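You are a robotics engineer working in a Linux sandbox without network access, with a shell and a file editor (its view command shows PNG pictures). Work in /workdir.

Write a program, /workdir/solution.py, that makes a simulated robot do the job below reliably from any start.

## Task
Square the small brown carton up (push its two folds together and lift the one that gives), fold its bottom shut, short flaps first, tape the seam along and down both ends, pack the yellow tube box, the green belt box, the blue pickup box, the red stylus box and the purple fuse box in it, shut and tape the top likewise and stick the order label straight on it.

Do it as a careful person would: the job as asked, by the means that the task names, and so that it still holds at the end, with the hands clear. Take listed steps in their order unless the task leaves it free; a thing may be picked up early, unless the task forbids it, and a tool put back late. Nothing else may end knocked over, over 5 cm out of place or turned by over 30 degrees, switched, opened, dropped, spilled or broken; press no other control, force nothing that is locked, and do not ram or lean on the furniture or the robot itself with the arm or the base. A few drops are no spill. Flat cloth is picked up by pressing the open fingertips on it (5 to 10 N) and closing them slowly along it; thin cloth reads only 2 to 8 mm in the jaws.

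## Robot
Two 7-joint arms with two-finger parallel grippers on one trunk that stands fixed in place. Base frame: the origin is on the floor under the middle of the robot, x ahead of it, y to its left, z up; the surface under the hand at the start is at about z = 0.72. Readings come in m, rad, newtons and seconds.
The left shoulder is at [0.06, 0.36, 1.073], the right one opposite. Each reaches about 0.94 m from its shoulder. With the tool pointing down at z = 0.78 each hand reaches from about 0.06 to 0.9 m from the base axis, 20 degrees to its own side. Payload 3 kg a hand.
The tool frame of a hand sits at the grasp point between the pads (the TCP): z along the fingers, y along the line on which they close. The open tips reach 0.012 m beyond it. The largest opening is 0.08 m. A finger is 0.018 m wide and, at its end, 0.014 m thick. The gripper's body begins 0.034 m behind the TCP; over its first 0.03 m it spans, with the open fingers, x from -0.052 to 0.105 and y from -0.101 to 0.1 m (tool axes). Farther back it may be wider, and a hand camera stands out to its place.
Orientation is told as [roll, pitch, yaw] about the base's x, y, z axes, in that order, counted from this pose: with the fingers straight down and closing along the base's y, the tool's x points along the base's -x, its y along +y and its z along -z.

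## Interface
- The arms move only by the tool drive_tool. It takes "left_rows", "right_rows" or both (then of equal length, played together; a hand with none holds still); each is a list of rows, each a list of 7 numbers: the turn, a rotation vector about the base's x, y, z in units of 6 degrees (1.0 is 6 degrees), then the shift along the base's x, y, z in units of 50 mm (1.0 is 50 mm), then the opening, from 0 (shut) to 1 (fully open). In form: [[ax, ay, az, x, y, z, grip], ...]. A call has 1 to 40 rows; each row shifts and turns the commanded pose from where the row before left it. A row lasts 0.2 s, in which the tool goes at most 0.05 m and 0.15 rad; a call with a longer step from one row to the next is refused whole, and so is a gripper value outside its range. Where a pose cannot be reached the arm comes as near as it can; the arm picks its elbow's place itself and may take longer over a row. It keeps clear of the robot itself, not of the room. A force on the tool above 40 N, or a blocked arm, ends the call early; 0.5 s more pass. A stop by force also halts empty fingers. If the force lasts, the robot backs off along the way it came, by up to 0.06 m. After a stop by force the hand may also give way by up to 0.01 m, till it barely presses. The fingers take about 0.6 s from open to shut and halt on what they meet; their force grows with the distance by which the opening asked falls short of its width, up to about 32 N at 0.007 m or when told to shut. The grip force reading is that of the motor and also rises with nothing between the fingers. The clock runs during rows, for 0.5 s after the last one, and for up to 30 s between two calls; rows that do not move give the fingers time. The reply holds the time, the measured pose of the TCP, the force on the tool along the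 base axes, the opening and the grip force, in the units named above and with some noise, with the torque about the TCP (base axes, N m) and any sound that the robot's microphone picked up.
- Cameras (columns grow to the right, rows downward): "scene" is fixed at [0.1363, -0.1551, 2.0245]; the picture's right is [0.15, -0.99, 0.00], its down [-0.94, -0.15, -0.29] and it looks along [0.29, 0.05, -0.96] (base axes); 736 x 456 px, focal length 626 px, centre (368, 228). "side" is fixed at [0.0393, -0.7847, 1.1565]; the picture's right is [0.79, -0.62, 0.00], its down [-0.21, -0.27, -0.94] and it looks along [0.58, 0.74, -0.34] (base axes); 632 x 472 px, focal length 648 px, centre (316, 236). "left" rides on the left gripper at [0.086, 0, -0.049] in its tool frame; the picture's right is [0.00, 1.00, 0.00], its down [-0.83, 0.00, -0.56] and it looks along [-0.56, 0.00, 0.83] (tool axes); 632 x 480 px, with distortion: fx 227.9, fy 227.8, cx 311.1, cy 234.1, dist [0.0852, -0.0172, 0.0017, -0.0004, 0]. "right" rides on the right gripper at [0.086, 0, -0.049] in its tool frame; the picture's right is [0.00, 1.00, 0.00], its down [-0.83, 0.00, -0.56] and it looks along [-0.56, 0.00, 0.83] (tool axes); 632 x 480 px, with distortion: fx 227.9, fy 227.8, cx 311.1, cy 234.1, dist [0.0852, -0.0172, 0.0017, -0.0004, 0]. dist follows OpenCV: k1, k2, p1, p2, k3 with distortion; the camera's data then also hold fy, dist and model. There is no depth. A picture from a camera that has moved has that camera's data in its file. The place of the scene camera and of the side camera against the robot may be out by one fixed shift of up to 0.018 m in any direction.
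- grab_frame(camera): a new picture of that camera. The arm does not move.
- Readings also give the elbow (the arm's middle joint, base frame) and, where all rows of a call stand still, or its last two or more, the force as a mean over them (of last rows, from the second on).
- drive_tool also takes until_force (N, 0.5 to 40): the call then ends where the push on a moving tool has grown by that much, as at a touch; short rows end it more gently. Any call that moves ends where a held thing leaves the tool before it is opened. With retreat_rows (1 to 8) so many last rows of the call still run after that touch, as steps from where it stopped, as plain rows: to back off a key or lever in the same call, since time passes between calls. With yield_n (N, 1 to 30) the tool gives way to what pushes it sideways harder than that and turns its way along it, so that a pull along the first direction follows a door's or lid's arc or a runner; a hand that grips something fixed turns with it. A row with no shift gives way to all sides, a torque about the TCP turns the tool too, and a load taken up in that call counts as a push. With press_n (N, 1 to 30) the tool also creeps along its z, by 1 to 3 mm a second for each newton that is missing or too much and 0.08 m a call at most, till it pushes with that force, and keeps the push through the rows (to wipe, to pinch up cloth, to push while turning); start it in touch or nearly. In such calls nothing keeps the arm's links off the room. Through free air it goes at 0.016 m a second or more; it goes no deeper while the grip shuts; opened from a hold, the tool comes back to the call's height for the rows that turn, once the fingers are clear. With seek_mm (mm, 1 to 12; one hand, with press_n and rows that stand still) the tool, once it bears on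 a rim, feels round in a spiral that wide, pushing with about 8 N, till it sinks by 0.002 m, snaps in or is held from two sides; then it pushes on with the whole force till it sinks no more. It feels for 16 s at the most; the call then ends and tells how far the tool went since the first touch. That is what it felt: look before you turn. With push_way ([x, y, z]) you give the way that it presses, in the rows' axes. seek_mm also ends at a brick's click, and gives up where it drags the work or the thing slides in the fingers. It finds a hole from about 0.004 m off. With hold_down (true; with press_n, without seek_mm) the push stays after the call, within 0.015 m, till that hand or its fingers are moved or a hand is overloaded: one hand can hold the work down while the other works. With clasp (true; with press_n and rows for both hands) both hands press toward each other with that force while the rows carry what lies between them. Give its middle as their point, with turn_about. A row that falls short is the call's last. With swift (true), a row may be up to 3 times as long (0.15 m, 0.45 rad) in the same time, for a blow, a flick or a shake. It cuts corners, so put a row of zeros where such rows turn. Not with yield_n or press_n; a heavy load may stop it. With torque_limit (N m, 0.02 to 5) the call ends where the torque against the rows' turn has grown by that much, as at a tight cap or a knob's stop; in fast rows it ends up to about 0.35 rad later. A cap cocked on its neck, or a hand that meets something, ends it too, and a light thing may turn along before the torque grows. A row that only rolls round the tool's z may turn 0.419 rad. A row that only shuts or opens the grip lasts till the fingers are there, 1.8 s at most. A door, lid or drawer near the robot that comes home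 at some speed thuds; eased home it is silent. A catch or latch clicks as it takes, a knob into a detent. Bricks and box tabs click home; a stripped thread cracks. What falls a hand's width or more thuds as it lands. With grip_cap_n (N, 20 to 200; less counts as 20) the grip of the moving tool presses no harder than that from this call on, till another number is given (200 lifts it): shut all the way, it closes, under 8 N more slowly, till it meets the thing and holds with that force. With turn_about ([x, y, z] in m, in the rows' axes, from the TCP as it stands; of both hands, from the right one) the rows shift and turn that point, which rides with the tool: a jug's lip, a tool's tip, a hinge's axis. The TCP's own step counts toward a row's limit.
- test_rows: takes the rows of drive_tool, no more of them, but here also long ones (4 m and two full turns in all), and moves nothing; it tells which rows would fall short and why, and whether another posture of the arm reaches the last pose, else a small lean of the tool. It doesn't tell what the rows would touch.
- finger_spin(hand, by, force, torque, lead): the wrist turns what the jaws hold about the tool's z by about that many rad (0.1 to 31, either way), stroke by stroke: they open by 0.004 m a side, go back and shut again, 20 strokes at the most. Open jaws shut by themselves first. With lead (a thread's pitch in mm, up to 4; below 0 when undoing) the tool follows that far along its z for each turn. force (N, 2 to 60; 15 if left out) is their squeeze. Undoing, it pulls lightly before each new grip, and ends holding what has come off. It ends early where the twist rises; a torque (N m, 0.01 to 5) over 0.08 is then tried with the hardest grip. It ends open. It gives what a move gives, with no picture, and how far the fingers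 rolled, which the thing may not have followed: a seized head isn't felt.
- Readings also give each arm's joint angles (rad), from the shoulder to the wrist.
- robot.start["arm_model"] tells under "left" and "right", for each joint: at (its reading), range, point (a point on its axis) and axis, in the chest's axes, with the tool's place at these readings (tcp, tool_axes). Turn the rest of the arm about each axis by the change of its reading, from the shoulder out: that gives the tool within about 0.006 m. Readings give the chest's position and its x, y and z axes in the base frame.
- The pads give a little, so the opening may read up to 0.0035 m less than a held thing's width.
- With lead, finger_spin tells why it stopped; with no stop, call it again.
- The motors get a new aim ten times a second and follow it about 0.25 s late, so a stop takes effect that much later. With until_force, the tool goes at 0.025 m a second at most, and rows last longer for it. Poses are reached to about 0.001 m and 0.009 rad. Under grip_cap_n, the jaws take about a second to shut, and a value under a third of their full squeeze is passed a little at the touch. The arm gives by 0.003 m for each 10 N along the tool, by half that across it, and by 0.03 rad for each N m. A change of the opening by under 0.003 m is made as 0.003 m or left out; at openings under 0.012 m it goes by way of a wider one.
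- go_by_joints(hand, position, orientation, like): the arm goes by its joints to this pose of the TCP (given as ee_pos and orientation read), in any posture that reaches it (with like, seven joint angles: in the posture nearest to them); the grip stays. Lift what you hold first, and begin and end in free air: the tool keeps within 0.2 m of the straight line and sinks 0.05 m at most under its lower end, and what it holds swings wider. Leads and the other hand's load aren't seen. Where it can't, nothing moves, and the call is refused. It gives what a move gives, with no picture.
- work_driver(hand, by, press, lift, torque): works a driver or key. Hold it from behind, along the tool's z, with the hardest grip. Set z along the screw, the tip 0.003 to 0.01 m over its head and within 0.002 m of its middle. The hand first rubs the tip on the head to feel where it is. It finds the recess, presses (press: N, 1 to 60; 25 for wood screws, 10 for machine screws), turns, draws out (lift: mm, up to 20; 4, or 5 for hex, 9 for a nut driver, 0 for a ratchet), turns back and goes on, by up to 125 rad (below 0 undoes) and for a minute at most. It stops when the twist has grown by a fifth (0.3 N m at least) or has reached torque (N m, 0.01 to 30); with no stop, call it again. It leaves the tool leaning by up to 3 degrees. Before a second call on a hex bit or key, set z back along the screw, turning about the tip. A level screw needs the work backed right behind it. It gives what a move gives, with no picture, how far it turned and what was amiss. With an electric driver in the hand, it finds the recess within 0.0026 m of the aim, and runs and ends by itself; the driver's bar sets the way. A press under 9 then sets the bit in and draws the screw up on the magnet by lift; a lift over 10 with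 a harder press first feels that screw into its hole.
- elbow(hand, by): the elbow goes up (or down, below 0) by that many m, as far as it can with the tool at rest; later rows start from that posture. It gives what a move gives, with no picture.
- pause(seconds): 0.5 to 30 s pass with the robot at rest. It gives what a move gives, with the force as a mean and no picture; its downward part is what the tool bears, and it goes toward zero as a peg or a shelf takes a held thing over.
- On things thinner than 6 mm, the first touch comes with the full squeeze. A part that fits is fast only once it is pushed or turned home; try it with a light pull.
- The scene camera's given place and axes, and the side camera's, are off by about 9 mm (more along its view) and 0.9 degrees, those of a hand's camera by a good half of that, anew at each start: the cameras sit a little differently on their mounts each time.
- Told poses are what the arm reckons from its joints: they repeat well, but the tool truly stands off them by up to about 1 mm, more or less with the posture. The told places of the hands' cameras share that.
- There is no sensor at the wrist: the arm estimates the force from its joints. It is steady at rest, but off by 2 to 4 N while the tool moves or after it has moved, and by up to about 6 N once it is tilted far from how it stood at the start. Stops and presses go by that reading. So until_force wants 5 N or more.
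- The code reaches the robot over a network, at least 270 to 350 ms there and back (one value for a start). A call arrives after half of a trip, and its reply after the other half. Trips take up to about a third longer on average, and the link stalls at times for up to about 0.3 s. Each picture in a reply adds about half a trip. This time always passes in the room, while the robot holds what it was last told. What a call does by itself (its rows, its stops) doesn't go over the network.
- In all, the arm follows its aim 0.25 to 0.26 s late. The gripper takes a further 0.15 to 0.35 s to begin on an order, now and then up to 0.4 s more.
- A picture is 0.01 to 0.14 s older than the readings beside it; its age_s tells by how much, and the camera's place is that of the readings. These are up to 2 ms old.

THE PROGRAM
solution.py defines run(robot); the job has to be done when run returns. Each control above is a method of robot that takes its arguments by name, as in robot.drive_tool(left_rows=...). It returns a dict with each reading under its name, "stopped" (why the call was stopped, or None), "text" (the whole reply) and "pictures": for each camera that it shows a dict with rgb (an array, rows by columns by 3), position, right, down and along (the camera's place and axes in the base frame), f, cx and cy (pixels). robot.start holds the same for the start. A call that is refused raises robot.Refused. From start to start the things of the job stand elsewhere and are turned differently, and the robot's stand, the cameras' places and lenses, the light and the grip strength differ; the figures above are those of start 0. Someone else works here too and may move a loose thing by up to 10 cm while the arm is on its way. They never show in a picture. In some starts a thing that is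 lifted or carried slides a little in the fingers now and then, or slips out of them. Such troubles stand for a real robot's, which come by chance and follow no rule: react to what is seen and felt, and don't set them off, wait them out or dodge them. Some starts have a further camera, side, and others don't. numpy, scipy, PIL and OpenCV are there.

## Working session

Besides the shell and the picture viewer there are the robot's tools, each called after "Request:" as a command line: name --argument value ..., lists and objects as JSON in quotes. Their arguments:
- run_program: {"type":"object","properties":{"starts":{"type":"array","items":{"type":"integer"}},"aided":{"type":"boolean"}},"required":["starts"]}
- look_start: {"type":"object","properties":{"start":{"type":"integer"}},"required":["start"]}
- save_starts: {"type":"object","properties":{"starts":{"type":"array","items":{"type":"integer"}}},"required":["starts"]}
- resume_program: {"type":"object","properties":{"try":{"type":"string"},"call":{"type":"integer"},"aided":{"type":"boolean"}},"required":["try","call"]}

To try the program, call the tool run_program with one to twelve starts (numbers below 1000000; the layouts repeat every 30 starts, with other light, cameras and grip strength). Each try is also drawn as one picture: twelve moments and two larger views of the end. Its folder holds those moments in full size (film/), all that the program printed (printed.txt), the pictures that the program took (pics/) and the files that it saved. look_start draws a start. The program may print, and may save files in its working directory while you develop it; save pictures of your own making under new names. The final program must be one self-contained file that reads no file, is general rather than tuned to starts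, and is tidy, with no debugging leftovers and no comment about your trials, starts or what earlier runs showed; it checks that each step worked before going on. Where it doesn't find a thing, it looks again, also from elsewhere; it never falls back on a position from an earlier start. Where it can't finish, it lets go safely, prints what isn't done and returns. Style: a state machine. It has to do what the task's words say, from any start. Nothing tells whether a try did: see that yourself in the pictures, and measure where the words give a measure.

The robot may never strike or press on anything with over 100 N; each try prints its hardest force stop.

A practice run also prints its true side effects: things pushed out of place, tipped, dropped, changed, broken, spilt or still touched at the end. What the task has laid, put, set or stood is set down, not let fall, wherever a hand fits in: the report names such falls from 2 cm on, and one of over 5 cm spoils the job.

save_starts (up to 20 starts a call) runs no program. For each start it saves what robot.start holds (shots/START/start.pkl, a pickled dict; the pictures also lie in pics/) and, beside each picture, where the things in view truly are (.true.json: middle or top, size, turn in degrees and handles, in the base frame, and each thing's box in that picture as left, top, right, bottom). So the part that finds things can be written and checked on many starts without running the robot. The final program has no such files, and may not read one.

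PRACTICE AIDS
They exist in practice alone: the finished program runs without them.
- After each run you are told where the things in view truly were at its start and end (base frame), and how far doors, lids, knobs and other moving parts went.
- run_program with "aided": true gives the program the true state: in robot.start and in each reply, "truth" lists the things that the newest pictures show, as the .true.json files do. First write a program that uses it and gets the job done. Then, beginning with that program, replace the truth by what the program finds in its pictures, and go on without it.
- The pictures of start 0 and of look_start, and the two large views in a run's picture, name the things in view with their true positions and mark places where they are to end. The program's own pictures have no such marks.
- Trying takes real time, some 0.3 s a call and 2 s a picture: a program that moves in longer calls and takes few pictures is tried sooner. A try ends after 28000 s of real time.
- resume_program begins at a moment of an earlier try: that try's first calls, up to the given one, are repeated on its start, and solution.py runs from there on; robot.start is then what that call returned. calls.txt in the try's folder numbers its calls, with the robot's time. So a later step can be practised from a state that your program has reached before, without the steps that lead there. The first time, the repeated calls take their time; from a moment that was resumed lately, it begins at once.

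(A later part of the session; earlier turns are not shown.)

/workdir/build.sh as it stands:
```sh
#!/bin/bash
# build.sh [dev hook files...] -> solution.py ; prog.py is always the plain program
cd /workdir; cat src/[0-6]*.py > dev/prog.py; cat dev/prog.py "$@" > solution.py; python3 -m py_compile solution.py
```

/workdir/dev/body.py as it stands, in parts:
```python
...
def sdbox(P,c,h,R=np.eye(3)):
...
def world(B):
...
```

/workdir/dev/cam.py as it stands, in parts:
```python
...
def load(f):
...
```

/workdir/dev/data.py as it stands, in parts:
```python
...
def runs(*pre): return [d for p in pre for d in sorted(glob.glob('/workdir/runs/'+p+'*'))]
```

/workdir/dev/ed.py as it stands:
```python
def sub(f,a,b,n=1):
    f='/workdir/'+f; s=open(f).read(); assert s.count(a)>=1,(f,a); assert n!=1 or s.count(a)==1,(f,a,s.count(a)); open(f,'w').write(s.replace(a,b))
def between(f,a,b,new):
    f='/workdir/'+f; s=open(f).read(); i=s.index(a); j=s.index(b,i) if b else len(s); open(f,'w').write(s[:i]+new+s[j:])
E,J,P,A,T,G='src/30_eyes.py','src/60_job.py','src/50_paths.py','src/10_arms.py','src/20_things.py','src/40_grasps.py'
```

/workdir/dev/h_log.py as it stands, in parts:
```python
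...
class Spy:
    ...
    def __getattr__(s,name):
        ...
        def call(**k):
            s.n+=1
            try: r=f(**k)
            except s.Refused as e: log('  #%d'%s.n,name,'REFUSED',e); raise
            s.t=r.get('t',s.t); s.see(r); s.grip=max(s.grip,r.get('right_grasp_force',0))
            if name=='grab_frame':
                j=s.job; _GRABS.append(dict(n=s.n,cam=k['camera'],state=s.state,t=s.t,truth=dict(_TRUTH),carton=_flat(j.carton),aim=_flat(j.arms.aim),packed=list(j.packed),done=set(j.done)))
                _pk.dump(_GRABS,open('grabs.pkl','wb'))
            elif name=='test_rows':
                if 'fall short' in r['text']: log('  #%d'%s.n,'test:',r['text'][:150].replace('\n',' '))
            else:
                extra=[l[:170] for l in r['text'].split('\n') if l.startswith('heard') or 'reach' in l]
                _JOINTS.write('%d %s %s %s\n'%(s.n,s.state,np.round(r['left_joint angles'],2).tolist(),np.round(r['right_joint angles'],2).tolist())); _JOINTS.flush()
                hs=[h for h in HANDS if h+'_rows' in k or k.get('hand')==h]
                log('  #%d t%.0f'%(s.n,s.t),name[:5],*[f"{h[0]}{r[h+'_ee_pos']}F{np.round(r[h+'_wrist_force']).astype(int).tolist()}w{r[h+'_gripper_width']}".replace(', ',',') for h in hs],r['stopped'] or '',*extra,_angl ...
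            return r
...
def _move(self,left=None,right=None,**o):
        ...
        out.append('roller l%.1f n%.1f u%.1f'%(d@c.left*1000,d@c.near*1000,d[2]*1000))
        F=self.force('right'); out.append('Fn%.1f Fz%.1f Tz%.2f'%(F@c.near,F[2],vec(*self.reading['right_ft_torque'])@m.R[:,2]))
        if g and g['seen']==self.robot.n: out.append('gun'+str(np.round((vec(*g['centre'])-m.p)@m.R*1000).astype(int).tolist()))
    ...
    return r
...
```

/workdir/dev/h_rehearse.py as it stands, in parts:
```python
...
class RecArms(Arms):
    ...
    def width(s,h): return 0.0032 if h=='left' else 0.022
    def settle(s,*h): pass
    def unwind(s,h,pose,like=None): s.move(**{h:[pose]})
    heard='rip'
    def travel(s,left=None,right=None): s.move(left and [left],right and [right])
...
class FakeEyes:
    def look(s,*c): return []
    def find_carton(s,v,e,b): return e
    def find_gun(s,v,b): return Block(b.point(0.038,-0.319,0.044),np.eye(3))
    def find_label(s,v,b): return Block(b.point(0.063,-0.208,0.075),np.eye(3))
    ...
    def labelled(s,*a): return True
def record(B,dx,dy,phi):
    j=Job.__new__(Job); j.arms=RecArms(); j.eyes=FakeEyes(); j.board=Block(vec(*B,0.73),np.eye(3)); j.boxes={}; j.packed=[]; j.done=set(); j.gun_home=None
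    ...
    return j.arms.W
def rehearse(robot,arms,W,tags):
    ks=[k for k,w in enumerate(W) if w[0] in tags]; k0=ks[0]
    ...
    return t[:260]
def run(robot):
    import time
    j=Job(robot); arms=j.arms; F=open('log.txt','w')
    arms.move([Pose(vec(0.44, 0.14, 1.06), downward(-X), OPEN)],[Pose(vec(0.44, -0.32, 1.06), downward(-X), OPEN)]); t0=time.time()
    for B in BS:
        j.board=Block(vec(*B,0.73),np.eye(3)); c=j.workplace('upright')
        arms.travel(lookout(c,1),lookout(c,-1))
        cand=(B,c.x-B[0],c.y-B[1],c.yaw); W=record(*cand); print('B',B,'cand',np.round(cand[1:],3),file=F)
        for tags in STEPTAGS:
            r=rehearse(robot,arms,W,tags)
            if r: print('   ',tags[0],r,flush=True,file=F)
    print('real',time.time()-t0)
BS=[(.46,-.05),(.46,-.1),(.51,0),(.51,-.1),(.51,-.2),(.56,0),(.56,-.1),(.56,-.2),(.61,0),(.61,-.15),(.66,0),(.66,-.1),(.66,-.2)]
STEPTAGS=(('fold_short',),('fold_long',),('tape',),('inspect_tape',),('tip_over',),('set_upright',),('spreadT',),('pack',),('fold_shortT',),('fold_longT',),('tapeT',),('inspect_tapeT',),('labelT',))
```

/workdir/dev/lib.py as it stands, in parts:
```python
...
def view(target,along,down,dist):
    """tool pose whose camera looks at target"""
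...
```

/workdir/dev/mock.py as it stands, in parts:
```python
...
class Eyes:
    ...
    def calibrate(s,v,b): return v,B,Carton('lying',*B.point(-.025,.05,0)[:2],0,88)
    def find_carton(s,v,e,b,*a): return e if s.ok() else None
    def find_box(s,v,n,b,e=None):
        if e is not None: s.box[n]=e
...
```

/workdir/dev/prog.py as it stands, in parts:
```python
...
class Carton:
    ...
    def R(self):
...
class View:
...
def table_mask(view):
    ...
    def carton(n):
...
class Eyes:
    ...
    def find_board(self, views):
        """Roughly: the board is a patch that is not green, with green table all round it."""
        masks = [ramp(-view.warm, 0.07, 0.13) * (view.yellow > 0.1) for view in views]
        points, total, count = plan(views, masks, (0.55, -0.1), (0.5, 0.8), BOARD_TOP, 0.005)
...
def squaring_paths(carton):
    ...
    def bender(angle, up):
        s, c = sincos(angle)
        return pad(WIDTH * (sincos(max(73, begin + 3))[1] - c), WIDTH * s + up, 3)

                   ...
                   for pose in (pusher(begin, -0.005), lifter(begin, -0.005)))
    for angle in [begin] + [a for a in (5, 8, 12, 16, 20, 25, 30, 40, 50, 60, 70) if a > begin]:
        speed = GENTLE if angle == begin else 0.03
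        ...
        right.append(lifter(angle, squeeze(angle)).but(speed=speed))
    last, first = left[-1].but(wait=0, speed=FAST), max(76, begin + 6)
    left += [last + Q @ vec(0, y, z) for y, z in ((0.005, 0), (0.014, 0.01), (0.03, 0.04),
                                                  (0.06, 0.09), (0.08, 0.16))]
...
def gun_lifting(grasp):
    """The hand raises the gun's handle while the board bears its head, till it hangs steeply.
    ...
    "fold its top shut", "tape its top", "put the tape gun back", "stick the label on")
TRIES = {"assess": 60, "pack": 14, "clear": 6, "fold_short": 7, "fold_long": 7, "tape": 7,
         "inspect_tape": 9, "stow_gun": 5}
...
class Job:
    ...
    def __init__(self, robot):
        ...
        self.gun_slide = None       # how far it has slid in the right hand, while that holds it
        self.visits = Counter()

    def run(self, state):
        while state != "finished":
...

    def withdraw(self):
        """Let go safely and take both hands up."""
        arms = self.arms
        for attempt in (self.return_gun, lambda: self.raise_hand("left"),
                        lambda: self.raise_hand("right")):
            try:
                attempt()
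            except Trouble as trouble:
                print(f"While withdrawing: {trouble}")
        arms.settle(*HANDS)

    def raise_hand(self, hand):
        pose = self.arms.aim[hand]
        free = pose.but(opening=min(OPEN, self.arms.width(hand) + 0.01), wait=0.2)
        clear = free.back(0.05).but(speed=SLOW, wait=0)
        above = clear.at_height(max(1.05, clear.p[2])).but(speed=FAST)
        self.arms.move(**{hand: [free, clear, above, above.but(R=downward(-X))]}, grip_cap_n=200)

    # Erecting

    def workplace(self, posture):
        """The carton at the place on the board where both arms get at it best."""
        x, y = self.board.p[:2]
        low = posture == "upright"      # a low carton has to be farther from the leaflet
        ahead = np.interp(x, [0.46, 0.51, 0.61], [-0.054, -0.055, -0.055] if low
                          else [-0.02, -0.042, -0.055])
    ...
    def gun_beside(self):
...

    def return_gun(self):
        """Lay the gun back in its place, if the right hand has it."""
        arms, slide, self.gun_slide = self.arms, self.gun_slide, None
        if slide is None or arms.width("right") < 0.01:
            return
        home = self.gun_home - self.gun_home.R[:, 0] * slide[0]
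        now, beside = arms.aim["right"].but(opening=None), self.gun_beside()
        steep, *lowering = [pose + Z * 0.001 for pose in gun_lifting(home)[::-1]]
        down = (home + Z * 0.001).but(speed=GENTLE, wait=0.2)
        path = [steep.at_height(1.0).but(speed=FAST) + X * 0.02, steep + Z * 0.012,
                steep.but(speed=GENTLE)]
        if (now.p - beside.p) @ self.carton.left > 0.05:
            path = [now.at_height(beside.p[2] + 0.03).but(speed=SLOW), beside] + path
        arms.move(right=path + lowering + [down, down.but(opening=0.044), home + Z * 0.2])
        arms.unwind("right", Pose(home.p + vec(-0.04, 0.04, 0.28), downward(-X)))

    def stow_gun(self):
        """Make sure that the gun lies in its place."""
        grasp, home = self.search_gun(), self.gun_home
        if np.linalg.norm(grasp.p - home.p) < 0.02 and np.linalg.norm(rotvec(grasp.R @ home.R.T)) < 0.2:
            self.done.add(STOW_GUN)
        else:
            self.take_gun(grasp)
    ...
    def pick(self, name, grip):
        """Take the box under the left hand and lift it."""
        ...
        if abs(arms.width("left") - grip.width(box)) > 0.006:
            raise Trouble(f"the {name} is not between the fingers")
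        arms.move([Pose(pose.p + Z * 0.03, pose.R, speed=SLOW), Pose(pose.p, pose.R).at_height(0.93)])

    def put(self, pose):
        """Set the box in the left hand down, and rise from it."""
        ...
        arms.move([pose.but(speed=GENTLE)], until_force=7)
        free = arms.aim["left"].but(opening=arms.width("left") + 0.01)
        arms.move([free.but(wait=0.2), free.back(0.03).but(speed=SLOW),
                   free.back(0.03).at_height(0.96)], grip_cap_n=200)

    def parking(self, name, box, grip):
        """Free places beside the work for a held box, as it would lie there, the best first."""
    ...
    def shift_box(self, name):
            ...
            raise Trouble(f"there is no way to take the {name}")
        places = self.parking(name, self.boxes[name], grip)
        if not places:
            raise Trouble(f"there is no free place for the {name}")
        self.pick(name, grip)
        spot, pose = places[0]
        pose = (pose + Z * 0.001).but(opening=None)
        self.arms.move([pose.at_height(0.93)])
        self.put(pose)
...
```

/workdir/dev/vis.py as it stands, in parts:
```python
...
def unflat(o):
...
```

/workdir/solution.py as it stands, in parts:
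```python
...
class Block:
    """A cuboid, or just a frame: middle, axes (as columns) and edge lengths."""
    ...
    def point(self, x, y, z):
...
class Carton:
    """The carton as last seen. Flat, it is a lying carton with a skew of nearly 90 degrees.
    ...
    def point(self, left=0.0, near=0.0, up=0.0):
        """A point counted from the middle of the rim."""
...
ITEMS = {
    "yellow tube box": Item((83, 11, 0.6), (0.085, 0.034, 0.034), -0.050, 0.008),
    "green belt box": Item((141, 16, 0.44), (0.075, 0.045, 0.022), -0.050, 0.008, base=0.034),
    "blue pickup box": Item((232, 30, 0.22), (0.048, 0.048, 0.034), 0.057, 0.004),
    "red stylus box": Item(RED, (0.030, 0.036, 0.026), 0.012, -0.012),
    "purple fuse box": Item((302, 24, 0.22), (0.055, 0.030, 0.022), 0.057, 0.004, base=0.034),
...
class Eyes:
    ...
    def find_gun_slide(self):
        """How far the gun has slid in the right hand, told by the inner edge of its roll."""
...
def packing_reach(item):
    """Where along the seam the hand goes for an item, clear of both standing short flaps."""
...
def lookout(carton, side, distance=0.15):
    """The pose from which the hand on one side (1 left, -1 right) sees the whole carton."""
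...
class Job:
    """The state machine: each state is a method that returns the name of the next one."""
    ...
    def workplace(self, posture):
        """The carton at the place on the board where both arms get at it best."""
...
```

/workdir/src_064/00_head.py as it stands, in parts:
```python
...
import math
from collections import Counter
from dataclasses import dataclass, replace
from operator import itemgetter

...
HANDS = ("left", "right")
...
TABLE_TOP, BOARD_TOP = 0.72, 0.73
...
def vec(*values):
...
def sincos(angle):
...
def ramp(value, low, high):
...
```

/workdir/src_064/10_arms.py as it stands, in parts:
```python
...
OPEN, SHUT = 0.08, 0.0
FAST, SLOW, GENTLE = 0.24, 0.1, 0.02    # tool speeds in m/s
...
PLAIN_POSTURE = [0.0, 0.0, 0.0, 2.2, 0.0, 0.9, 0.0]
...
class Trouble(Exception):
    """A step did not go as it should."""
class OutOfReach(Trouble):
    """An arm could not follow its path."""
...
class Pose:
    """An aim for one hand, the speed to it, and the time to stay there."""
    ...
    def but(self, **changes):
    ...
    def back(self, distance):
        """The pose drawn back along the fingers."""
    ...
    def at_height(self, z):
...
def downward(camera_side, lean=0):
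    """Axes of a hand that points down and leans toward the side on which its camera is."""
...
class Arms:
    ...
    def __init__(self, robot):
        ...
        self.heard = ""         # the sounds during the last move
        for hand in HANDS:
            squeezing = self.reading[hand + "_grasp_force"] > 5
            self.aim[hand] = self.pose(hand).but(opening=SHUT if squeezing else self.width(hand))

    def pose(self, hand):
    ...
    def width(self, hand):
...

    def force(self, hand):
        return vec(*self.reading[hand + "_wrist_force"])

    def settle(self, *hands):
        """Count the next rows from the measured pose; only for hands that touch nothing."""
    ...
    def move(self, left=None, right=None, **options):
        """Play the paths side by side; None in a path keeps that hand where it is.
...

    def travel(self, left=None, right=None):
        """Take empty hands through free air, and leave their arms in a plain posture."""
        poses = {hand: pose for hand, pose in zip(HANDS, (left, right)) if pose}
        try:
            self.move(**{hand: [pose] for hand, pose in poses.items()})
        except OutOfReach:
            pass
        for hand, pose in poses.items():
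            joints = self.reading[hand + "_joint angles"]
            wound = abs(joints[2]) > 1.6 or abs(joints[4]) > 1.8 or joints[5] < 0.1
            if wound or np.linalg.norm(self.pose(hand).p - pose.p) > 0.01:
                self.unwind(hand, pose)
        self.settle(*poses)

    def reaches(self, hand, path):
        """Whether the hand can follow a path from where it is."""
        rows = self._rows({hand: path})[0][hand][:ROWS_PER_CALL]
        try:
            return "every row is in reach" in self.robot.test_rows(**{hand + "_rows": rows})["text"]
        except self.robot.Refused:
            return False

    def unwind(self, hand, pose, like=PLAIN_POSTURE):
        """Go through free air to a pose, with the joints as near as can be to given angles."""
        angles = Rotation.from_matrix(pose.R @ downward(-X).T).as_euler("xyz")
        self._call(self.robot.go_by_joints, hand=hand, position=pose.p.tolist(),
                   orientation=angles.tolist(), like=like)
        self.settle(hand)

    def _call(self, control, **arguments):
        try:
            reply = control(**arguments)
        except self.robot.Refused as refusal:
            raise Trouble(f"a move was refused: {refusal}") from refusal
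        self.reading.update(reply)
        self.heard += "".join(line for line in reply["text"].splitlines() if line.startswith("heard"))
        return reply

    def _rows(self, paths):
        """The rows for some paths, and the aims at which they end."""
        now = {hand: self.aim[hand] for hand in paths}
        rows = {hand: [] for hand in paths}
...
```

View /workdir/runs/061_start58/film.png

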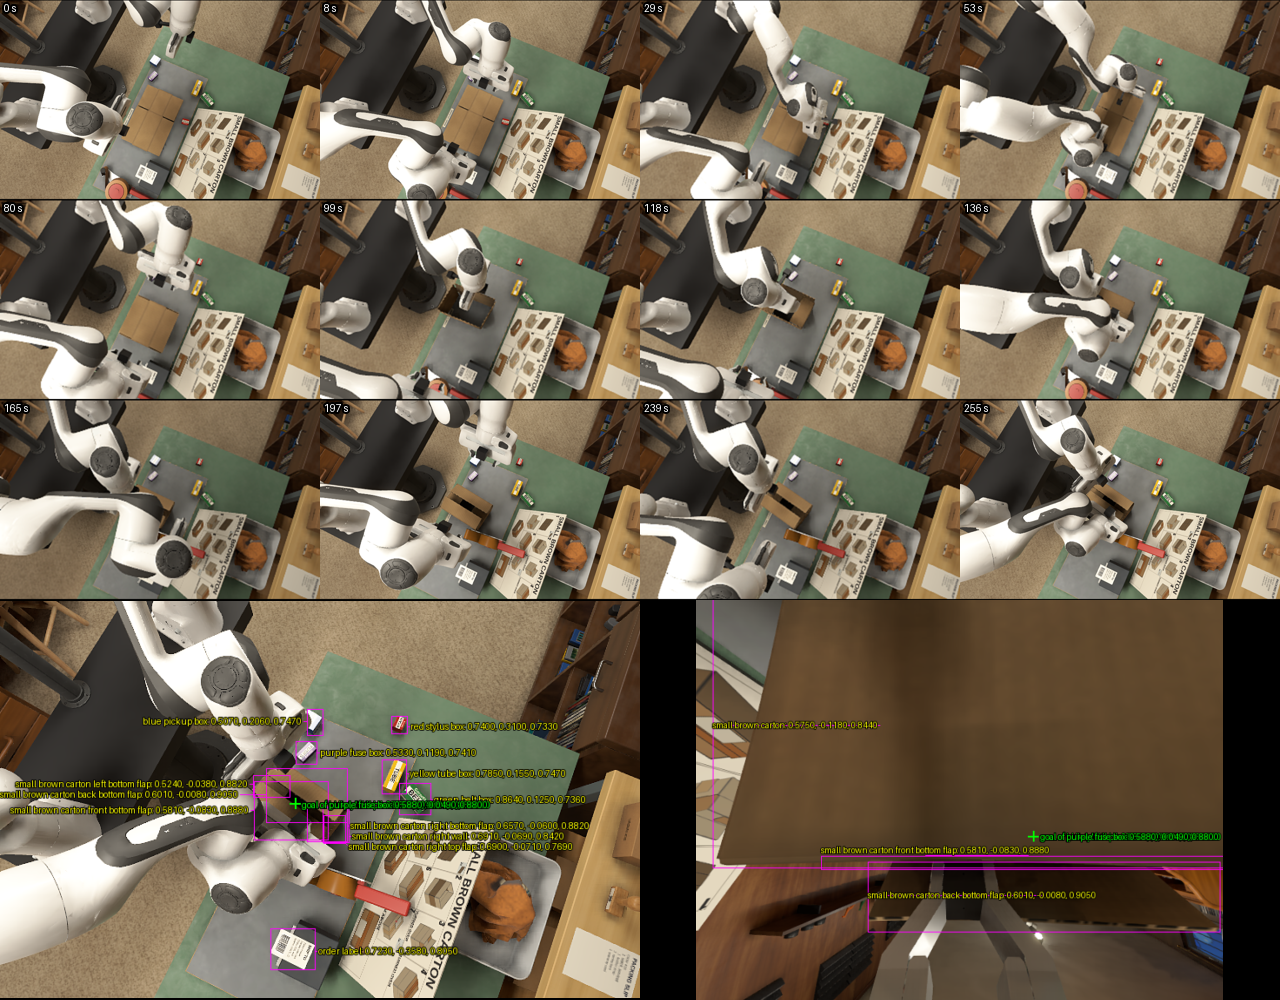

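```bash
cd /workdir; cp -r src src_069; python3 - <<'E'
exec(open('dev/ed.py').read())
H='src/00_head.py'
sub(H,"from collections import Counter\n","from collections import Counter\nfrom contextlib import suppress\n")
# eyes
sub(E,"masks = [ramp(-view.warm, 0.07, 0.13) * (view.yellow > 0.1) for view in views]","masks = [table_mask(view) for view in views]")
# square
sub(P,"(5, 8, 12, 16, 20, 25, 30, 40, 50, 60, 70) if a > begin","(5, 8, 12, 16, 20, 25, 30, 40, 50, 60, 68) if a > begin")
sub(P,"sincos(max(73, begin + 3))[1]","sincos(max(71.5, begin + 3))[1]")
sub(P,"max(76, begin + 6)","max(75, begin + 6)")
sub(P,"((0.005, 0), (0.014, 0.01), (0.03, 0.04),","((0.011, 0), (0.02, 0.01), (0.035, 0.04),")
# arms
between(A,"    def travel(self","    def reaches(self",'''    def travel(self, left=None, right=None):
        """Take empty hands through free air, and leave their arms in a plain posture."""
        poses = {hand: pose for hand, pose in zip(HANDS, (left, right)) if pose}
        with suppress(OutOfReach):
            self.move(**{hand: [pose] for hand, pose in poses.items()})
        for hand, pose in poses.items():
            joints = self.reading[hand + "_joint angles"]
            wound = abs(joints[2]) > 0.35 or abs(joints[4]) > 1.5 or joints[5] < 0.1
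            if wound or np.linalg.norm(self.pose(hand).p - pose.p) > 0.01:
                try:
                    self.unwind(hand, pose)
                except OutOfReach:      # too cramped here: do it in the open space at the side
                    aside = vec(0.5, 0.4 if hand == "left" else -0.4, 1.1)
                    with suppress(OutOfReach):
                        self.move(**{hand: [Pose(aside, self.aim[hand].R)]})
                    self.unwind(hand, Pose(aside, downward(-X)))
                    self.move(**{hand: [pose]})
        self.settle(*poses)

''')
between(A,"    def unwind(self","    def _rows(self",'''    def unwind(self, hand, pose, like=PLAIN_POSTURE):
        """Go through free air to a pose, with the joints as near as can be to given angles."""
        angles = Rotation.from_matrix(pose.R @ downward(-X).T).as_euler("xyz")
        reply = self._call(self.robot.go_by_joints, hand=hand, position=pose.p.tolist(),
                           orientation=angles.tolist(), like=like)
        self.settle(hand)
        if reply["stopped"]:
            raise Trouble(reply["stopped"])

    def _call(self, control, **arguments):
        try:
            reply = control(**arguments)
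        except self.robot.Refused as refusal:
            raise OutOfReach(f"a move was refused: {refusal}") from refusal
        self.reading.update(reply)
        self.heard += "".join(line for line in reply["text"].splitlines() if line.startswith("heard"))
        return reply

''')
sub(A,'''        for hand in HANDS:
            squeezing = self.reading[hand + "_grasp_force"] > 5
            self.aim[hand] = self.pose(hand).but(opening=SHUT if squeezing else self.width(hand))
''','''        for hand in HANDS:
            self.aim[hand] = self.pose(hand).but(opening=self.width(hand))
''')
sub(A,'''    def force(self, hand):
        return vec(*self.reading[hand + "_wrist_force"])
''','''    def holds(self, hand):
        """Whether a hand that was told to shut has something between its fingers."""
        return self.aim[hand].opening == SHUT and self.width(hand) > 0.0015
''')
# job
between(J,"    def withdraw(self):","    # Erecting",'''    def withdraw(self):
        """Set down what the hands hold, let go and take both hands up."""
        for attempt in (self.return_gun, self.return_box, self.lower_loads, self.raise_hands):
            try:
                attempt()
            except Trouble as trouble:
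                print(f"While withdrawing: {trouble}")
        self.gun_slide = self.box_origin = None
        self.arms.settle(*HANDS)

    def lower_loads(self):
        for hand in filter(self.arms.holds, HANDS):
            low = self.arms.aim[hand].at_height(BOARD_TOP + 0.02)
            self.arms.move(**{hand: [low.but(speed=GENTLE)]}, until_force=6)

    def raise_hands(self):
        paths = []
        for hand in HANDS:
            pose = self.arms.aim[hand].but(opening=min(OPEN, self.arms.width(hand) + 0.01))
            clear = pose + Z * 0.05 if pose.R[2, 2] < -0.85 else pose.back(0.05)
            paths.append([pose.but(wait=0.2), clear.but(speed=SLOW),
                          clear.at_height(max(1.06, clear.p[2]))])
        self.arms.move(*paths, grip_cap_n=200)

''')
sub(J,'''        self.visits = Counter()

    def run''','''        self.box_origin = None      # where the left hand took the box that it holds
        self.visits = Counter()

    def run''')
between(J,"    def return_gun(self):","    def stow_gun(self):",'''    def return_gun(self):
        """Lay the gun back in its place, if the right hand has it."""
        arms = self.arms
        if self.gun_slide is None or not arms.holds("right"):
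            return
        home = self.gun_home - self.gun_home.R[:, 0] * self.gun_slide[0]
        now, beside = arms.aim["right"], self.gun_beside()
        steep, *lowering = [pose + Z * 0.001 for pose in gun_lifting(home)[::-1]]
        down = (home + Z * 0.001).but(speed=GENTLE, wait=0.2)
        path = [steep.at_height(1.0).but(speed=FAST) + X * 0.02]
        if (now.p - beside.p) @ self.carton.left > 0.05:
            path = [now.at_height(beside.p[2] + 0.03).but(speed=SLOW), beside] + path
        try:
            arms.move(right=path)
        except OutOfReach:
            arms.unwind("right", path[-1])
        arms.move(right=[steep + Z * 0.012, steep.but(speed=GENTLE), *lowering, down,
                         down.but(opening=0.044), home + Z * 0.2])
        self.gun_slide = None
        arms.travel(right=Pose(home.p + vec(-0.04, 0.04, 0.28), downward(-X)))

''')
sub(J,'''            raise Trouble(f"the {name} is not between the fingers")
''','''            raise Trouble(f"the {name} is not between the fingers")
        self.box_origin = Pose(pose.p, pose.R)
''')
sub(J,'''arms.move([Pose(pose.p + Z * 0.03, pose.R, speed=SLOW), Pose(pose.p, pose.R).at_height(0.93)])''','''arms.move([(self.box_origin + Z * 0.03).but(speed=SLOW), self.box_origin.at_height(0.93)])''')
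sub(J,'''        free = arms.aim["left"].but(opening=arms.width("left") + 0.01)
        arms.move([free.but(wait=0.2), free.back(0.03).but(speed=SLOW),
                   free.back(0.03).at_height(0.96)], grip_cap_n=200)
''','''        self.box_origin = None
        free = arms.aim["left"].but(opening=arms.width("left") + 0.01)
        arms.move([free.but(wait=0.2), free.back(0.03).but(speed=SLOW),
                   free.back(0.03).at_height(0.96)], grip_cap_n=200)

    def return_box(self):
        """Set the box in the left hand down where it was taken, if there is one."""
        if self.box_origin and self.arms.holds("left"):
            self.arms.move([self.arms.aim["left"].at_height(0.94), self.box_origin.at_height(0.94)])
            self.put(self.box_origin)
''')
sub(J,'''        places = self.parking(name, self.boxes[name], grip)
        if not places:
            raise Trouble(f"there is no free place for the {name}")
        self.pick(name, grip)
        spot, pose = places[0]
        pose = (pose + Z * 0.001).but(opening=None)
''','''        taking = grip.pose(self.boxes[name])
        for spot, pose in self.parking(name, self.boxes[name], grip):
            if self.arms.reaches("left", [taking, taking.at_height(0.93), pose.at_height(0.93), pose]):
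                break
        else:
            raise Trouble(f"there is no free place for the {name}")
        self.pick(name, grip)
        pose = (pose + Z * 0.001).but(opening=None)
''')
sub(J,'''TRIES = {"assess": 60, "pack": 14, "clear": 6,''','''TRIES = {"assess": 60, "pack": 14, "clear": 6, "square": 6,''')
s=open('dev/h_log.py').read()
s=s.replace("F=self.force('right');","F=vec(*self.reading['right_wrist_force']);")
s=s.replace("""_JOINTS.write('%d %s %s %s\\n'%(s.n,s.state,np.round(r['left_joint angles'],2).tolist(),np.round(r['right_joint angles'],2).tolist()))""","""_JOINTS.write('%d %s %s %s %s %s\\n'%(s.n,s.state,*[np.round(r[h+k],2).tolist() for k in ('_joint angles','_elbow') for h in HANDS]))""")
open('dev/h_log.py','w').write(s)
E
grep -n "force(" src/*.py | head; grep -n "squeezing" src/*.py; sed -n '/def move/,/return False/p' src/10_arms.py
```

```text
src/10_arms.py:107:                    squeezing = self.reading[hand + "_grasp_force"] > 5
src/10_arms.py:108:                    self.aim[hand].opening = SHUT if squeezing else self.width(hand)
    def move(self, left=None, right=None, **options):
        """Play the paths side by side; None in a path keeps that hand where it is.

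        Returns True if a touch asked for by until_force ended the move.
        """
        paths = {hand: path for hand, path in zip(HANDS, (left, right)) if path}
        rows, goal = self._rows(paths)
        self.heard = ""
        for first in range(0, len(rows[next(iter(paths))]), ROWS_PER_CALL):
            last = first + ROWS_PER_CALL
            part = {hand + "_rows": rows[hand][first:last] for hand in paths}
            reply = self._call(self.robot.drive_tool, **part, **options)
            missed = "out of reach" in reply["text"] and any(
                np.linalg.norm(self.aim[hand].p + np.sum(rows[hand][:last], axis=0)[3:6] * 0.05
                               - self.pose(hand).p) > 0.008 for hand in paths)
            if reply["stopped"] or missed:
                for hand in paths:
                    squeezing = self.reading[hand + "_grasp_force"] > 5
                    self.aim[hand].opening = SHUT if squeezing else self.width(hand)
                self.settle(*paths)
                if "until_force" in options and "as was asked" in str(reply["stopped"]):
                    return True
                raise Trouble(reply["stopped"]) if reply["stopped"] else OutOfReach(
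                    "a pose was out of reach")
        self.aim.update(goal)
        return False
```

```bash
cd /workdir; python3 - <<'E'
s=open('dev/h_rehearse.py').read()
s=s.replace("    def settle(s,*h): pass\n","    def settle(s,*h): pass\n    def holds(s,h): return True\n")
s=s.replace("def find_carton(s,v,e,b): return e","def find_carton(s,v,e,b,*a): return e\n    def find_gun_slide(s): return np.zeros(3)")
s=s.replace("0.038,-0.319","0.03,-0.319")
a=s.index("def record("); b=s.index("def rehearse(")
s=s[:a]+'''def record(B):
    j=Job.__new__(Job); j.arms=RecArms(); j.eyes=FakeEyes(); j.board=Block(vec(*B,0.73),np.eye(3)); j.boxes={}; j.packed=[]; j.done=set(); j.gun_home=j.gun_slide=j.box_origin=None
    j.strips=Counter(); j.inspected=set(); j.visits=Counter()
    j.carton=Carton('lying',B[0]-0.025,B[1]+0.016,0,5)
    def do(*names,suffix=''):
        for n in names: j.arms.tag=n+('T' if j.carton.posture=='upright' else '')+suffix; getattr(j,n)()
    do('assess','stand','assess','fold_short','assess'); j.carton=replace(j.carton,yaw=j.carton.yaw-3)
    do('fold_long','assess'); j.carton=replace(j.carton,flaps=(88,88,53,53)); do('fold_long',suffix='2')
    do('tape','inspect_tape','tip_over','set_upright','assess','spread','assess')
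    j.arms.tag='pack'; j.arms.move(right=[lookout(j.carton,-1,0.25)])
    for it in list(ITEMS.values())[1:4]:
        r=packing_reach(it); p=Pose(j.carton.point(it.left,r),downward(j.carton.near*-np.sign(r)))
        j.arms.move([Pose(vec(B[0],B[1]+0.3,0.95),downward(Y)),p.at_height(0.94),p.at_height(0.787),p.at_height(0.96)])
    j.packed=list(ITEMS)
    do('assess','fold_short','assess','fold_long','assess'); j.carton=replace(j.carton,flaps=(88,88,33,33)); do('fold_long',suffix='2')
    do('tape','inspect_tape','label','inspect_label')
    return j.arms.W
'''+s[b:]
a=s.index("def run(robot)")
s=s[:a]+'''def run(robot):
    import time
    j=Job(robot); arms=j.arms; F=open('log.txt','w'); t0=time.time()
    for B in BS:
        j.board=Block(vec(*B,0.73),np.eye(3)); W=record(B)
        for po,steps_ in STEPTAGS.items():
            c=j.workplace(po)
            arms.travel(lookout(c,1),lookout(c,-1))
            print('B',B,po,np.round([c.x,c.y,c.yaw],3),*[np.round(arms.reading[h+'_joint angles'],1) for h in HANDS],file=F)
            for tag in steps_:
                r=rehearse(robot,arms,W,(tag,))
                if r: print('   ',tag,r,flush=True,file=F)
    print('real',time.time()-t0)
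BS=[(.46,-.05),(.46,-.1),(.51,0),(.51,-.1),(.51,-.15),(.51,-.2),(.56,0),(.56,-.2),(.61,-.15),(.66,0),(.66,-.2)]
STEPTAGS={'inverted':'fold_short fold_long fold_long2 tape inspect_tape tip_over set_upright'.split(),'upright':'spreadT pack fold_shortT fold_longT fold_longT2 tapeT inspect_tapeT labelT'.split()}
'''
open('dev/h_rehearse.py','w').write(s)
E
./build.sh dev/h_rehearse.py; python3 -c "
exec(open('solution.py').read())
W=record((.51,0)); print(Counter(w[0] for w in W))"
```

```text
Counter({'tape': 52, 'tapeT': 52, 'fold_longT': 46, 'labelT': 34, 'fold_longT2': 32, 'fold_short': 31, 'fold_shortT': 31, 'fold_long': 28, 'tip_over': 25, 'fold_long2': 20, 'spreadT': 19, 'stand': 15, 'pack': 13, 'set_upright': 11, 'assessT': 5, 'assess': 4, 'inspect_tape': 2, 'inspect_tapeT': 2, 'inspect_labelT': 1})
```

Request:
run_program --starts '[1]' --aided true

```text
start 1: the program ran to its end; ended at 103 s after 187 calls; force stops 0; side effects: none; picture: runs/072_start1/film.png
truly, at the start (base frame, m): small brown carton middle [0.635, 0.118, 0.732], turned -90.0 degrees; yellow tube box middle [0.857, 0.286, 0.742], turned 63.0 degrees; small brown carton inside top [0.598, 0.117, 0.801], turned -90.0 degrees; green belt box middle [0.705, 0.305, 0.741], turned -90.0 degrees; blue pickup box middle [0.538, 0.398, 0.745], turned 97.0 degrees; red stylus box middle [0.62, 0.27, 0.743], turned -90.0 degrees; purple fuse box middle [0.562, 0.3, 0.741], turned -116.0 degrees; order label middle [0.723, -0.208, 0.805], turned -90.0 degrees; small brown carton back bottom flap middle [0.557, -0.017, 0.74], turned to 0.0 degrees (shut 90.0, open 0.0); small brown carton right bottom flap middle [0.561, -0.05, 0.734], turned to -0.0 degrees (shut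 90.0, open 0.0); small brown carton back wall middle [0.635, -0.017, 0.74], turned to 178.0 degrees (shut 90.0, open 0.0); small brown carton front bottom flap middle [0.557, 0.118, 0.732], turned to 0.0 degrees (shut 90.0, open 0.0); small brown carton left bottom flap middle [0.561, 0.15, 0.738], turned to 0.0 degrees (shut 90.0, open 0.0); packing job board middle [0.66, 0.0, 0.725], turned -90.0 degrees; small brown carton back top flap middle [0.713, -0.017, 0.74], turned to 0.0 degrees (shut 90.0, open 0.0); small brown carton left wall middle [0.635, 0.15, 0.738], turned to 2.0 degrees (shut 90.0, open 0.0)
truly, at the end (base frame, m): small brown carton middle [0.635, 0.118, 0.732], turned -90.0 degrees; yellow tube box middle [0.857, 0.286, 0.742], turned 63.0 degrees; small brown carton inside top [0.598, 0.117, 0.801], turned -90.0 degrees; green belt box middle [0.705, 0.305, 0.741], turned -90.0 degrees; blue pickup box middle [0.538, 0.398, 0.745], turned 97.0 degrees; red stylus box middle [0.62, 0.27, 0.743], turned -90.0 degrees; purple fuse box middle [0.562, 0.3, 0.741], turned -116.0 degrees; order label middle [0.723, -0.208, 0.805], turned -90.0 degrees; red tape gun middle [0.661, -0.335, 0.759], turned 180.0 degrees; small brown carton back wall middle [0.635, -0.017, 0.74], turned to 178.0 degrees (shut 90.0, open 0.0); small brown carton back bottom flap middle [0.557, -0.017, 0.74], turned to 0.0 degrees (shut 90.0, open 0.0); small brown carton right wall middle [0.635, -0.05, 0.734], turned to 2.0 degrees (shut 90.0, open 0.0); small brown carton right bottom flap middle [0.561, -0.05, 0.734], turned to -0.0 degrees (shut 90.0, open 0.0); label feeder middle [0.761, -0.208, 0.767], turned -90.0 degrees; packing job board middle [0.66,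 0.0, 0.725], turned -90.0 degrees; small brown carton front bottom flap middle [0.557, 0.118, 0.732], turned to 0.0 degrees (shut 90.0, open 0.0)
truly, parts that move: small brown carton back bottom flap turns from 90 (shut) to 0 (open) degrees: 0 at the start, 0 to 0 on the way, 0 at the end; small brown carton right bottom flap turns from 90 (shut) to 0 (open) degrees: -0 at the start, -0 to -0 on the way, -0 at the end; small brown carton back wall turns from 90 (shut) to 0 (open) degrees: 178 at the start, 178 to 178 on the way, 178 at the end; small brown carton front bottom flap turns from 90 (shut) to 0 (open) degrees: 0 at the start, 0 to 0 on the way, 0 at the end; small brown carton left bottom flap turns from 90 (shut) to 0 (open) degrees: 0 at the start, 0 to 0 on the way, 0 at the end; small brown carton back top flap turns from 90 (shut) to 0 (open) degrees: 0 at the start, 0 to 0 on the way, 0 at the end; small brown carton left wall turns from 90 (shut) to 0 (open) degrees: 2 at the start, 2 to 2 on the way, 2 at the end; small brown carton left top flap turns from 90 (shut) to 0 (open) degrees: 0 at the start, 0 to 0 on the way, 0 at the end
real 325.92725706100464
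```

```bash
cd /workdir; cat runs/070*/printed.txt; cat runs/070*/log.txt | cut -c1-270
```

```text
cat: 'runs/070*/printed.txt': No such file or directory
cat: 'runs/070*/log.txt': No such file or directory
```

```bash
cd /workdir; cat runs/072*/log.txt | cut -c1-270
```

```text
B (0.46, -0.05) inverted [4.40000e-01 3.00000e-02 1.20061e+02] [ 0.6 -0.8 -0.   2.8  0.2  0.8 -0.6] [ 0.5 -0.1 -0.1  2.1  0.4  1.2 -1.8]
B (0.46, -0.05) upright [4.06e-01 3.00e-02 1.21e+02] [ 0.6 -0.8  0.   3.   0.3  0.6 -0.6] [ 0.5 -0.1 -0.1  2.3  0.4  1.  -1.9]
    tapeT left: @24,25,26,27,28,29,30,31,32,33,34,35,36 (@24: the arm would meet the robot's body; short by 0.045 m and 0.873 rad)
B (0.46, -0.1) inverted [ 4.40e-01 -2.00e-02  1.21e+02] [ 0.6 -0.7  0.1  2.7  0.2  0.8 -0.5] [ 0.5 -0.1 -0.2  2.1  0.4  1.2 -1.9]
B (0.46, -0.1) upright [ 4.06e-01 -2.00e-02  1.21e+02] [ 0.7 -0.7  0.1  2.9  0.3  0.5 -0.5] [ 0.5 -0.1 -0.1  2.3  0.4  1.  -2. ]
B (0.51, 0) inverted [4.68000e-01 4.00000e-02 1.13904e+02] [ 0.6 -0.6 -0.1  2.7  0.2  0.8 -0.8] [ 0.5 -0.  -0.1  2.1  0.4  1.1 -1.8]
B (0.51, 0) upright [4.55000e-01 4.00000e-02 1.16617e+02] [ 0.6 -0.6 -0.1  2.9  0.2  0.6 -0.8] [ 0.5  0.  -0.1  2.2  0.4  1.  -1.8]
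B (0.51, -0.1) inverted [ 4.68000e-01 -2.00000e-02  1.15783e+02] [ 0.6 -0.6 -0.   2.7  0.2  0.7 -0.7] [ 0.4 -0.1 -0.1  2.1  0.4  1.2 -1.9]
B (0.51, -0.1) upright [ 4.55000e-01 -2.00000e-02  1.18496e+02] [ 0.6 -0.5 -0.   2.8  0.3  0.5 -0.7] [ 0.4 -0.  -0.1  2.2  0.4  1.  -2. ]
B (0.51, -0.15) inverted [ 4.68000e-01 -7.00000e-02  1.17348e+02] [ 0.6 -0.5  0.   2.6  0.2  0.7 -0.6] [ 0.4 -0.1 -0.2  2.1  0.3  1.2 -2. ]
B (0.51, -0.15) upright [ 4.55000e-01 -7.00000e-02  1.20061e+02] [ 0.7 -0.4  0.1  2.7  0.3  0.5 -0.5] [ 0.4 -0.  -0.2  2.2  0.4  1.1 -2.1]
B (0.51, -0.2) inverted [  0.468  -0.12  118.913] [ 0.6 -0.4  0.1  2.5  0.2  0.7 -0.4] [ 0.3 -0.1 -0.2  2.1  0.3  1.3 -2.1]
    fold_long2 left: @10 (@10: the arm would meet the other arm; short by 0.007 m and 0.0 rad)
    tip_over left: @2,3,4,5,6,7,8,9,10,11,12,13 (@2: the arm would meet the robot's body; short by 0.016 m and 0.105 rad)
B (0.51, -0.2) upright [ 4.55e-01 -1.20e-01  1.21e+02] [ 0.7 -0.3  0.2  2.6  0.3  0.4 -0.4] [ 0.3 -0.  -0.2  2.2  0.3  1.1 -2.2]
B (0.56, 0) inverted [5.12000e-01 2.00000e-02 1.05452e+02] [ 0.6 -0.4 -0.2  2.5  0.3  0.8 -1.1] [ 0.4 -0.  -0.1  2.1  0.4  1.1 -1.7]
B (0.56, 0) upright [5.05000e-01 2.00000e-02 1.06809e+02] [ 0.6 -0.3 -0.2  2.6  0.3  0.6 -1.1] [ 0.4  0.  -0.1  2.2  0.4  0.9 -1.8]
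B (0.56, -0.2) inverted [  0.512  -0.12  109.835] [ 0.7 -0.2 -0.   2.4  0.3  0.7 -0.7] [ 0.3 -0.1 -0.2  2.1  0.3  1.2 -2. ]
B (0.56, -0.2) upright [  0.505  -0.12  111.191] [ 0.7 -0.1  0.   2.5  0.3  0.5 -0.8] [ 0.3 -0.  -0.2  2.2  0.4  1.1 -2.1]
B (0.61, -0.15) inverted [ 5.5500e-01 -7.0000e-02  9.9191e+01] [ 0.6 -0.1 -0.1  2.2  0.4  0.9 -1.2] [ 0.3 -0.  -0.2  2.1  0.4  1.1 -1.7]
B (0.61, -0.15) upright [ 5.5500e-01 -7.0000e-02  9.9191e+01] [ 0.6 -0.  -0.1  2.3  0.4  0.7 -1.2] [ 0.3  0.  -0.1  2.2  0.4  1.  -1.8]
B (0.66, 0) inverted [6.05e-01 2.00e-02 8.80e+01] [ 0.5  0.1 -0.2  2.   0.4  1.1 -1.6] [ 0.4  0.  -0.1  2.   0.4  1.  -1.4]
B (0.66, 0) upright [6.05e-01 2.00e-02 8.80e+01] [ 0.5  0.1 -0.2  2.1  0.5  0.9 -1.6] [ 0.4  0.1 -0.1  2.1  0.4  0.8 -1.5]
B (0.66, -0.2) inverted [ 0.605 -0.12  91.24 ] [ 0.6  0.2 -0.1  1.9  0.4  1.  -1.3] [ 0.2  0.  -0.2  2.   0.4  1.1 -1.7]
B (0.66, -0.2) upright [ 0.605 -0.12  91.24 ] [ 0.6  0.2 -0.1  2.   0.5  0.8 -1.4] [ 0.2  0.1 -0.2  2.1  0.4  1.  -1.8]
```

```bash
cd /workdir; export OMP_NUM_THREADS=1; cat dev/near2.py | head -40; cat > /tmp/clr.py <<'E'
import sys; sys.path.insert(0,'/workdir/dev')
import body
from body import clear,world,fmt,sdbox
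exec(open('/workdir/solution.py').read())
def clr(B,po,dx,dy,yaw,tags):
    Job.workplace=lambda s,p: Carton(p,B[0]+dx,B[1]+dy,yaw)
    W=record(B); obs=world(B); obs={k:v for k,v in obs.items() if k in('leaflet','feeder','label')}
    best=(9,)
    for i,(tag,l,r) in enumerate(W):
        if tag in tags:
            for h,p in (('left',l),('right',r)):
                if p is W[i-1][1 if h=='left' else 2]: continue
                if tag.startswith('tape') and h=='right' and p.R[2,2]>-0.3:
                    # gun points
                    G=np.array([[0.0637+0.062*math.cos(a),-0.027+0.062*math.sin(a),z] for a in np.arange(0,6.3,0.3) for z in(-0.012,0.042)]+[[x,y,z] for x in(-0.125,0.0,0.18) for y in (-0.012,0.012,0.05) for z in (0,0.03) if not(x<0.1 and y>0.02)])@p.R.T+p.p
                    for n,b in obs.items(): best=min(best,(sdbox(G,*b).min(),'gun',n,tag,i))
                d,k,n=clear(h,p.p,p.R,(p.opening or 0)/0.08,obs)[0]; best=min(best,(d,h[0]+k,n,tag,i))
    return '%.0f %s %s %s'%(best[0]*1000,*best[1:4])
if __name__=='__main__':
  for po,tags in (('inverted',('fold_short','fold_long','tape','tip_over','set_upright')),('upright',('spreadT','fold_shortT','fold_longT','tapeT'))):
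    for dx,dy,yaw in ((-0.055,0.02,88),(-0.042,0.08,118),(-0.02,0.08,120),(-0.02,0.08,110),(-0.03,0.04,110),(-0.054,0.08,121),(-0.04,0.08,121),(-0.04,0.1,121),(-0.04,0.04,115)):
        print(po,dx,dy,yaw,clr((0.51,-0.1),po,dx,dy,yaw,tags))
E
python3 /tmp/clr.py
```

```text
import sys; sys.path.insert(0,'/workdir/dev')
import body, numpy as np, prog as P, itertools
from kin import ARM, rotvec
A=ARM['right']; print(A.rng.T) if __name__=='__main__' else 0
def best_margin(p,R,q):
    """largest joint margin along the self-motion near q (limits ignored while solving)"""
    def solve(q):
        for _ in range(30):
            pc,Rc,Pp,Ax=A.fk(q); e=np.r_[p-pc,0.3*rotvec(R@Rc.T)]; J=np.vstack([np.cross(Ax,pc-Pp).T,0.3*Ax.T])
            if np.abs(e).max()<2e-5: break
            d=J.T@np.linalg.solve(J@J.T+1e-4*np.eye(6),e); q=q+d*min(1,0.3/np.abs(d).max())
        return q,np.linalg.svd(J)[2][-1]
    q,N=solve(np.array(q,float)); best=(A.margin(q),q)
    for sg in (1,-1):
        qq,NN=q,N*sg
        for _ in range(14):
            qq,N2=solve(qq+NN*0.12); NN=N2*np.sign(N2@NN); m=A.margin(qq)
            if m[0]>best[0][0]: best=(m,qq)
            elif m[0]<best[0][0]-0.05: break
    return best
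def test(B,x,y,yaw,posture,fs=100,fu=-0.068,ns=30):
    c=P.Carton(posture,x,y,yaw,-3 if posture=='upright' else 3); W={k:v for k,v in body.world(B).items() if k in('leaflet','feeder')}
    f=P.gun_pose(c,0,-0.124,fu,fs); cl=body.clear('right',f.p,f.R,0.27,W)[0]
    ms=[best_margin(p.p,p.R,[0.2,0.1,0,2.9,1.2,1.6,-3.6]) for p in (P.gun_pose(c,0,0.123,-0.012,ns),P.gun_pose(c,0,0.1065,-0.057,ns))]
    return cl,min(m[0] for m in ms),ms[1][1]
if __name__=='__main__':
    for a in (((.46,-.1),.397,.023,117,'upright'),((.46,-.05),.434,.029,122,'inverted'),((.56,-.055),.506,.016,105,'upright'),((.61,-.15),.552,-.066,98,'upright')):
        cl,m,q=test(*a); print(a,'%.0f %s'%(cl[0]*1000,cl[1]),np.round(m,2),np.round(q,1))
    B=(.46,-.1)
    for x,y,yaw in itertools.product((.40,.415,.43),(-.07,-.02,.03),(108,116,124,132)):
        cl,m,q=test(B,x,y,yaw,'upright',96,-0.06); _,m2,_=test(B,x,y,yaw,'upright',96,-0.06,36); print(x,y,yaw,'%.0f %s'%(cl[0]*1000,cl[1]),'%.2f j%d'%m,'%.2f'%m2[0],end=' | ' if yaw<132 else '\n')
inverted -0.055 0.02 88 2 rbody label tape
inverted -0.042 0.08 118 2 rbody label tape
inverted -0.02 0.08 120 2 rbody label tape
inverted -0.02 0.08 110 2 rbody label tape
inverted -0.03 0.04 110 2 rbody label tape
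inverted -0.054 0.08 121 2 rbody label tape
inverted -0.04 0.08 121 2 rbody label tape
inverted -0.04 0.1 121 2 rbody label tape
inverted -0.04 0.04 115 2 rbody label tape
upright -0.055 0.02 88 2 rbody label tapeT
upright -0.042 0.08 118 2 rbody label tapeT
upright -0.02 0.08 120 -3 rl6 leaflet tapeT
upright -0.02 0.08 110 -0 rgrip leaflet tapeT
upright -0.03 0.04 110 2 rbody label tapeT
upright -0.054 0.08 121 2 rbody label tapeT
upright -0.04 0.08 121 -3 rl6 leaflet tapeT
upright -0.04 0.1 121 -3 rl6 leaflet tapeT
upright -0.04 0.04 115 2 rbody label tapeT
```

```bash
cd /workdir; export OMP_NUM_THREADS=1; sed -i "s/if k in('leaflet','feeder','label')/if k in('leaflet',)/" /tmp/clr.py; python3 /tmp/clr.py
```

```text
inverted -0.055 0.02 88 83 gun leaflet tape
inverted -0.042 0.08 118 63 rgrip leaflet tape
inverted -0.02 0.08 120 45 rgrip leaflet tape
inverted -0.02 0.08 110 51 rgrip leaflet tape
inverted -0.03 0.04 110 59 rgrip leaflet tape
inverted -0.054 0.08 121 72 rl6 leaflet tape
inverted -0.04 0.08 121 61 rl6 leaflet tape
inverted -0.04 0.1 121 61 rl6 leaflet tape
inverted -0.04 0.04 115 63 rgrip leaflet tape
upright -0.055 0.02 88 45 gun leaflet tapeT
upright -0.042 0.08 118 4 rl6 leaflet tapeT
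upright -0.02 0.08 120 -3 rl6 leaflet tapeT
upright -0.02 0.08 110 -0 rgrip leaflet tapeT
upright -0.03 0.04 110 8 rgrip leaflet tapeT
upright -0.054 0.08 121 8 rl6 leaflet tapeT
upright -0.04 0.08 121 -3 rl6 leaflet tapeT
upright -0.04 0.1 121 -3 rl6 leaflet tapeT
upright -0.04 0.04 115 8 rl6 leaflet tapeT
```

```bash
cd /workdir; export OMP_NUM_THREADS=1; cat > /tmp/dev_.py <<'E'
import sys; sys.path.insert(0,'/workdir')
from dev.vis import *
from collections import defaultdict
D=defaultdict(list)
for d in runs('064','068'):
    S=pickle.load(open(d+'/states.pkl','rb')); j=Job.__new__(Job)
    for s in S:
        if s['board'] is None: continue
        j.board=unflat(s['board']); c=unflat(s['carton'])
        if c.posture=='lying': continue
        w=j.workplace(c.posture); D[s['state'],c.posture].append([(c.x-w.x)*1000,(c.y-w.y)*1000,c.yaw-w.yaw,c.skew])
for k,v in D.items():
    v=np.array(v); print(k,len(v),'min',v.min(0).round(),'med',np.median(v,0).round(),'max',v.max(0).round())
E
python3 /tmp/dev_.py
```

```text
('assess', 'inverted') 27 min [-10.  -3.   0.   2.] med [-4.  0.  4.  6.] max [0. 9. 7. 9.]
('fold_short', 'inverted') 11 min [-8. -3.  3.  7.] med [-6. -1.  3.  8.] max [-3.  5.  5.  9.]
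('fold_long', 'inverted') 16 min [-18.  -1.  -1.   2.] med [-8.  4.  3.  3.] max [-3. 15.  7.  4.]
('tape', 'inverted') 14 min [-10.  -1.  -1.   2.] med [-6.  5.  2.  2.] max [ 2. 13.  5.  4.]
('inspect_tape', 'inverted') 12 min [-10.   2.  -1.   2.] med [-5.  5.  2.  2.] max [ 2. 13.  5.  4.]
('stow_gun', 'inverted') 10 min [-8.  1.  0.  4.] med [-3.  4.  3.  4.] max [ 5. 11.  5.  5.]
('tip_over', 'inverted') 10 min [-8.  1.  0.  4.] med [-3.  4.  3.  4.] max [ 5. 11.  5.  5.]
('set_upright', 'on end') 9 min [29. -1.  0. -5.] med [31. 11.  0. -4.] max [33. 17.  0. -4.]
('assess', 'upright') 45 min [-12.  -2.  -2.  -5.] med [ 2.  0.  0. -3.] max [ 7. 14.  2. -2.]
('spread', 'upright') 10 min [-3. -1. -1. -3.] med [ 4.  2.  0. -2.] max [ 7. 14.  1. -2.]
('pack', 'upright') 63 min [-5. -2. -2. -5.] med [ 2.  0. -0. -3.] max [ 6. 13.  1. -2.]
('fold_short', 'upright') 10 min [-4. -2. -1. -3.] med [ 2.  1. -0. -2.] max [ 5. 13.  1. -2.]
('fold_long', 'upright') 9 min [-3. -2. -1. -4.] med [ 2.  0.  0. -3.] max [ 7. 12.  1. -2.]
('tape', 'upright') 13 min [-12.  -2.   0.  -4.] med [ 3.  2.  1. -3.] max [ 9. 11.  3. -2.]
('inspect_tape', 'upright') 12 min [-10.  -2.   0.  -4.] med [ 4.  2.  1. -3.] max [ 9. 12.  2. -2.]
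('stow_gun', 'upright') 8 min [-4. -3.  1. -2.] med [ 3.  0.  2. -2.] max [ 9.  4.  3. -1.]
('label', 'upright') 8 min [-4. -3.  1. -2.] med [ 3.  0.  2. -2.] max [ 9.  4.  3. -1.]
('inspect_label', 'upright') 8 min [-4. -3.  1. -2.] med [ 3.  0.  2. -2.] max [ 9.  4.  3. -1.]
```

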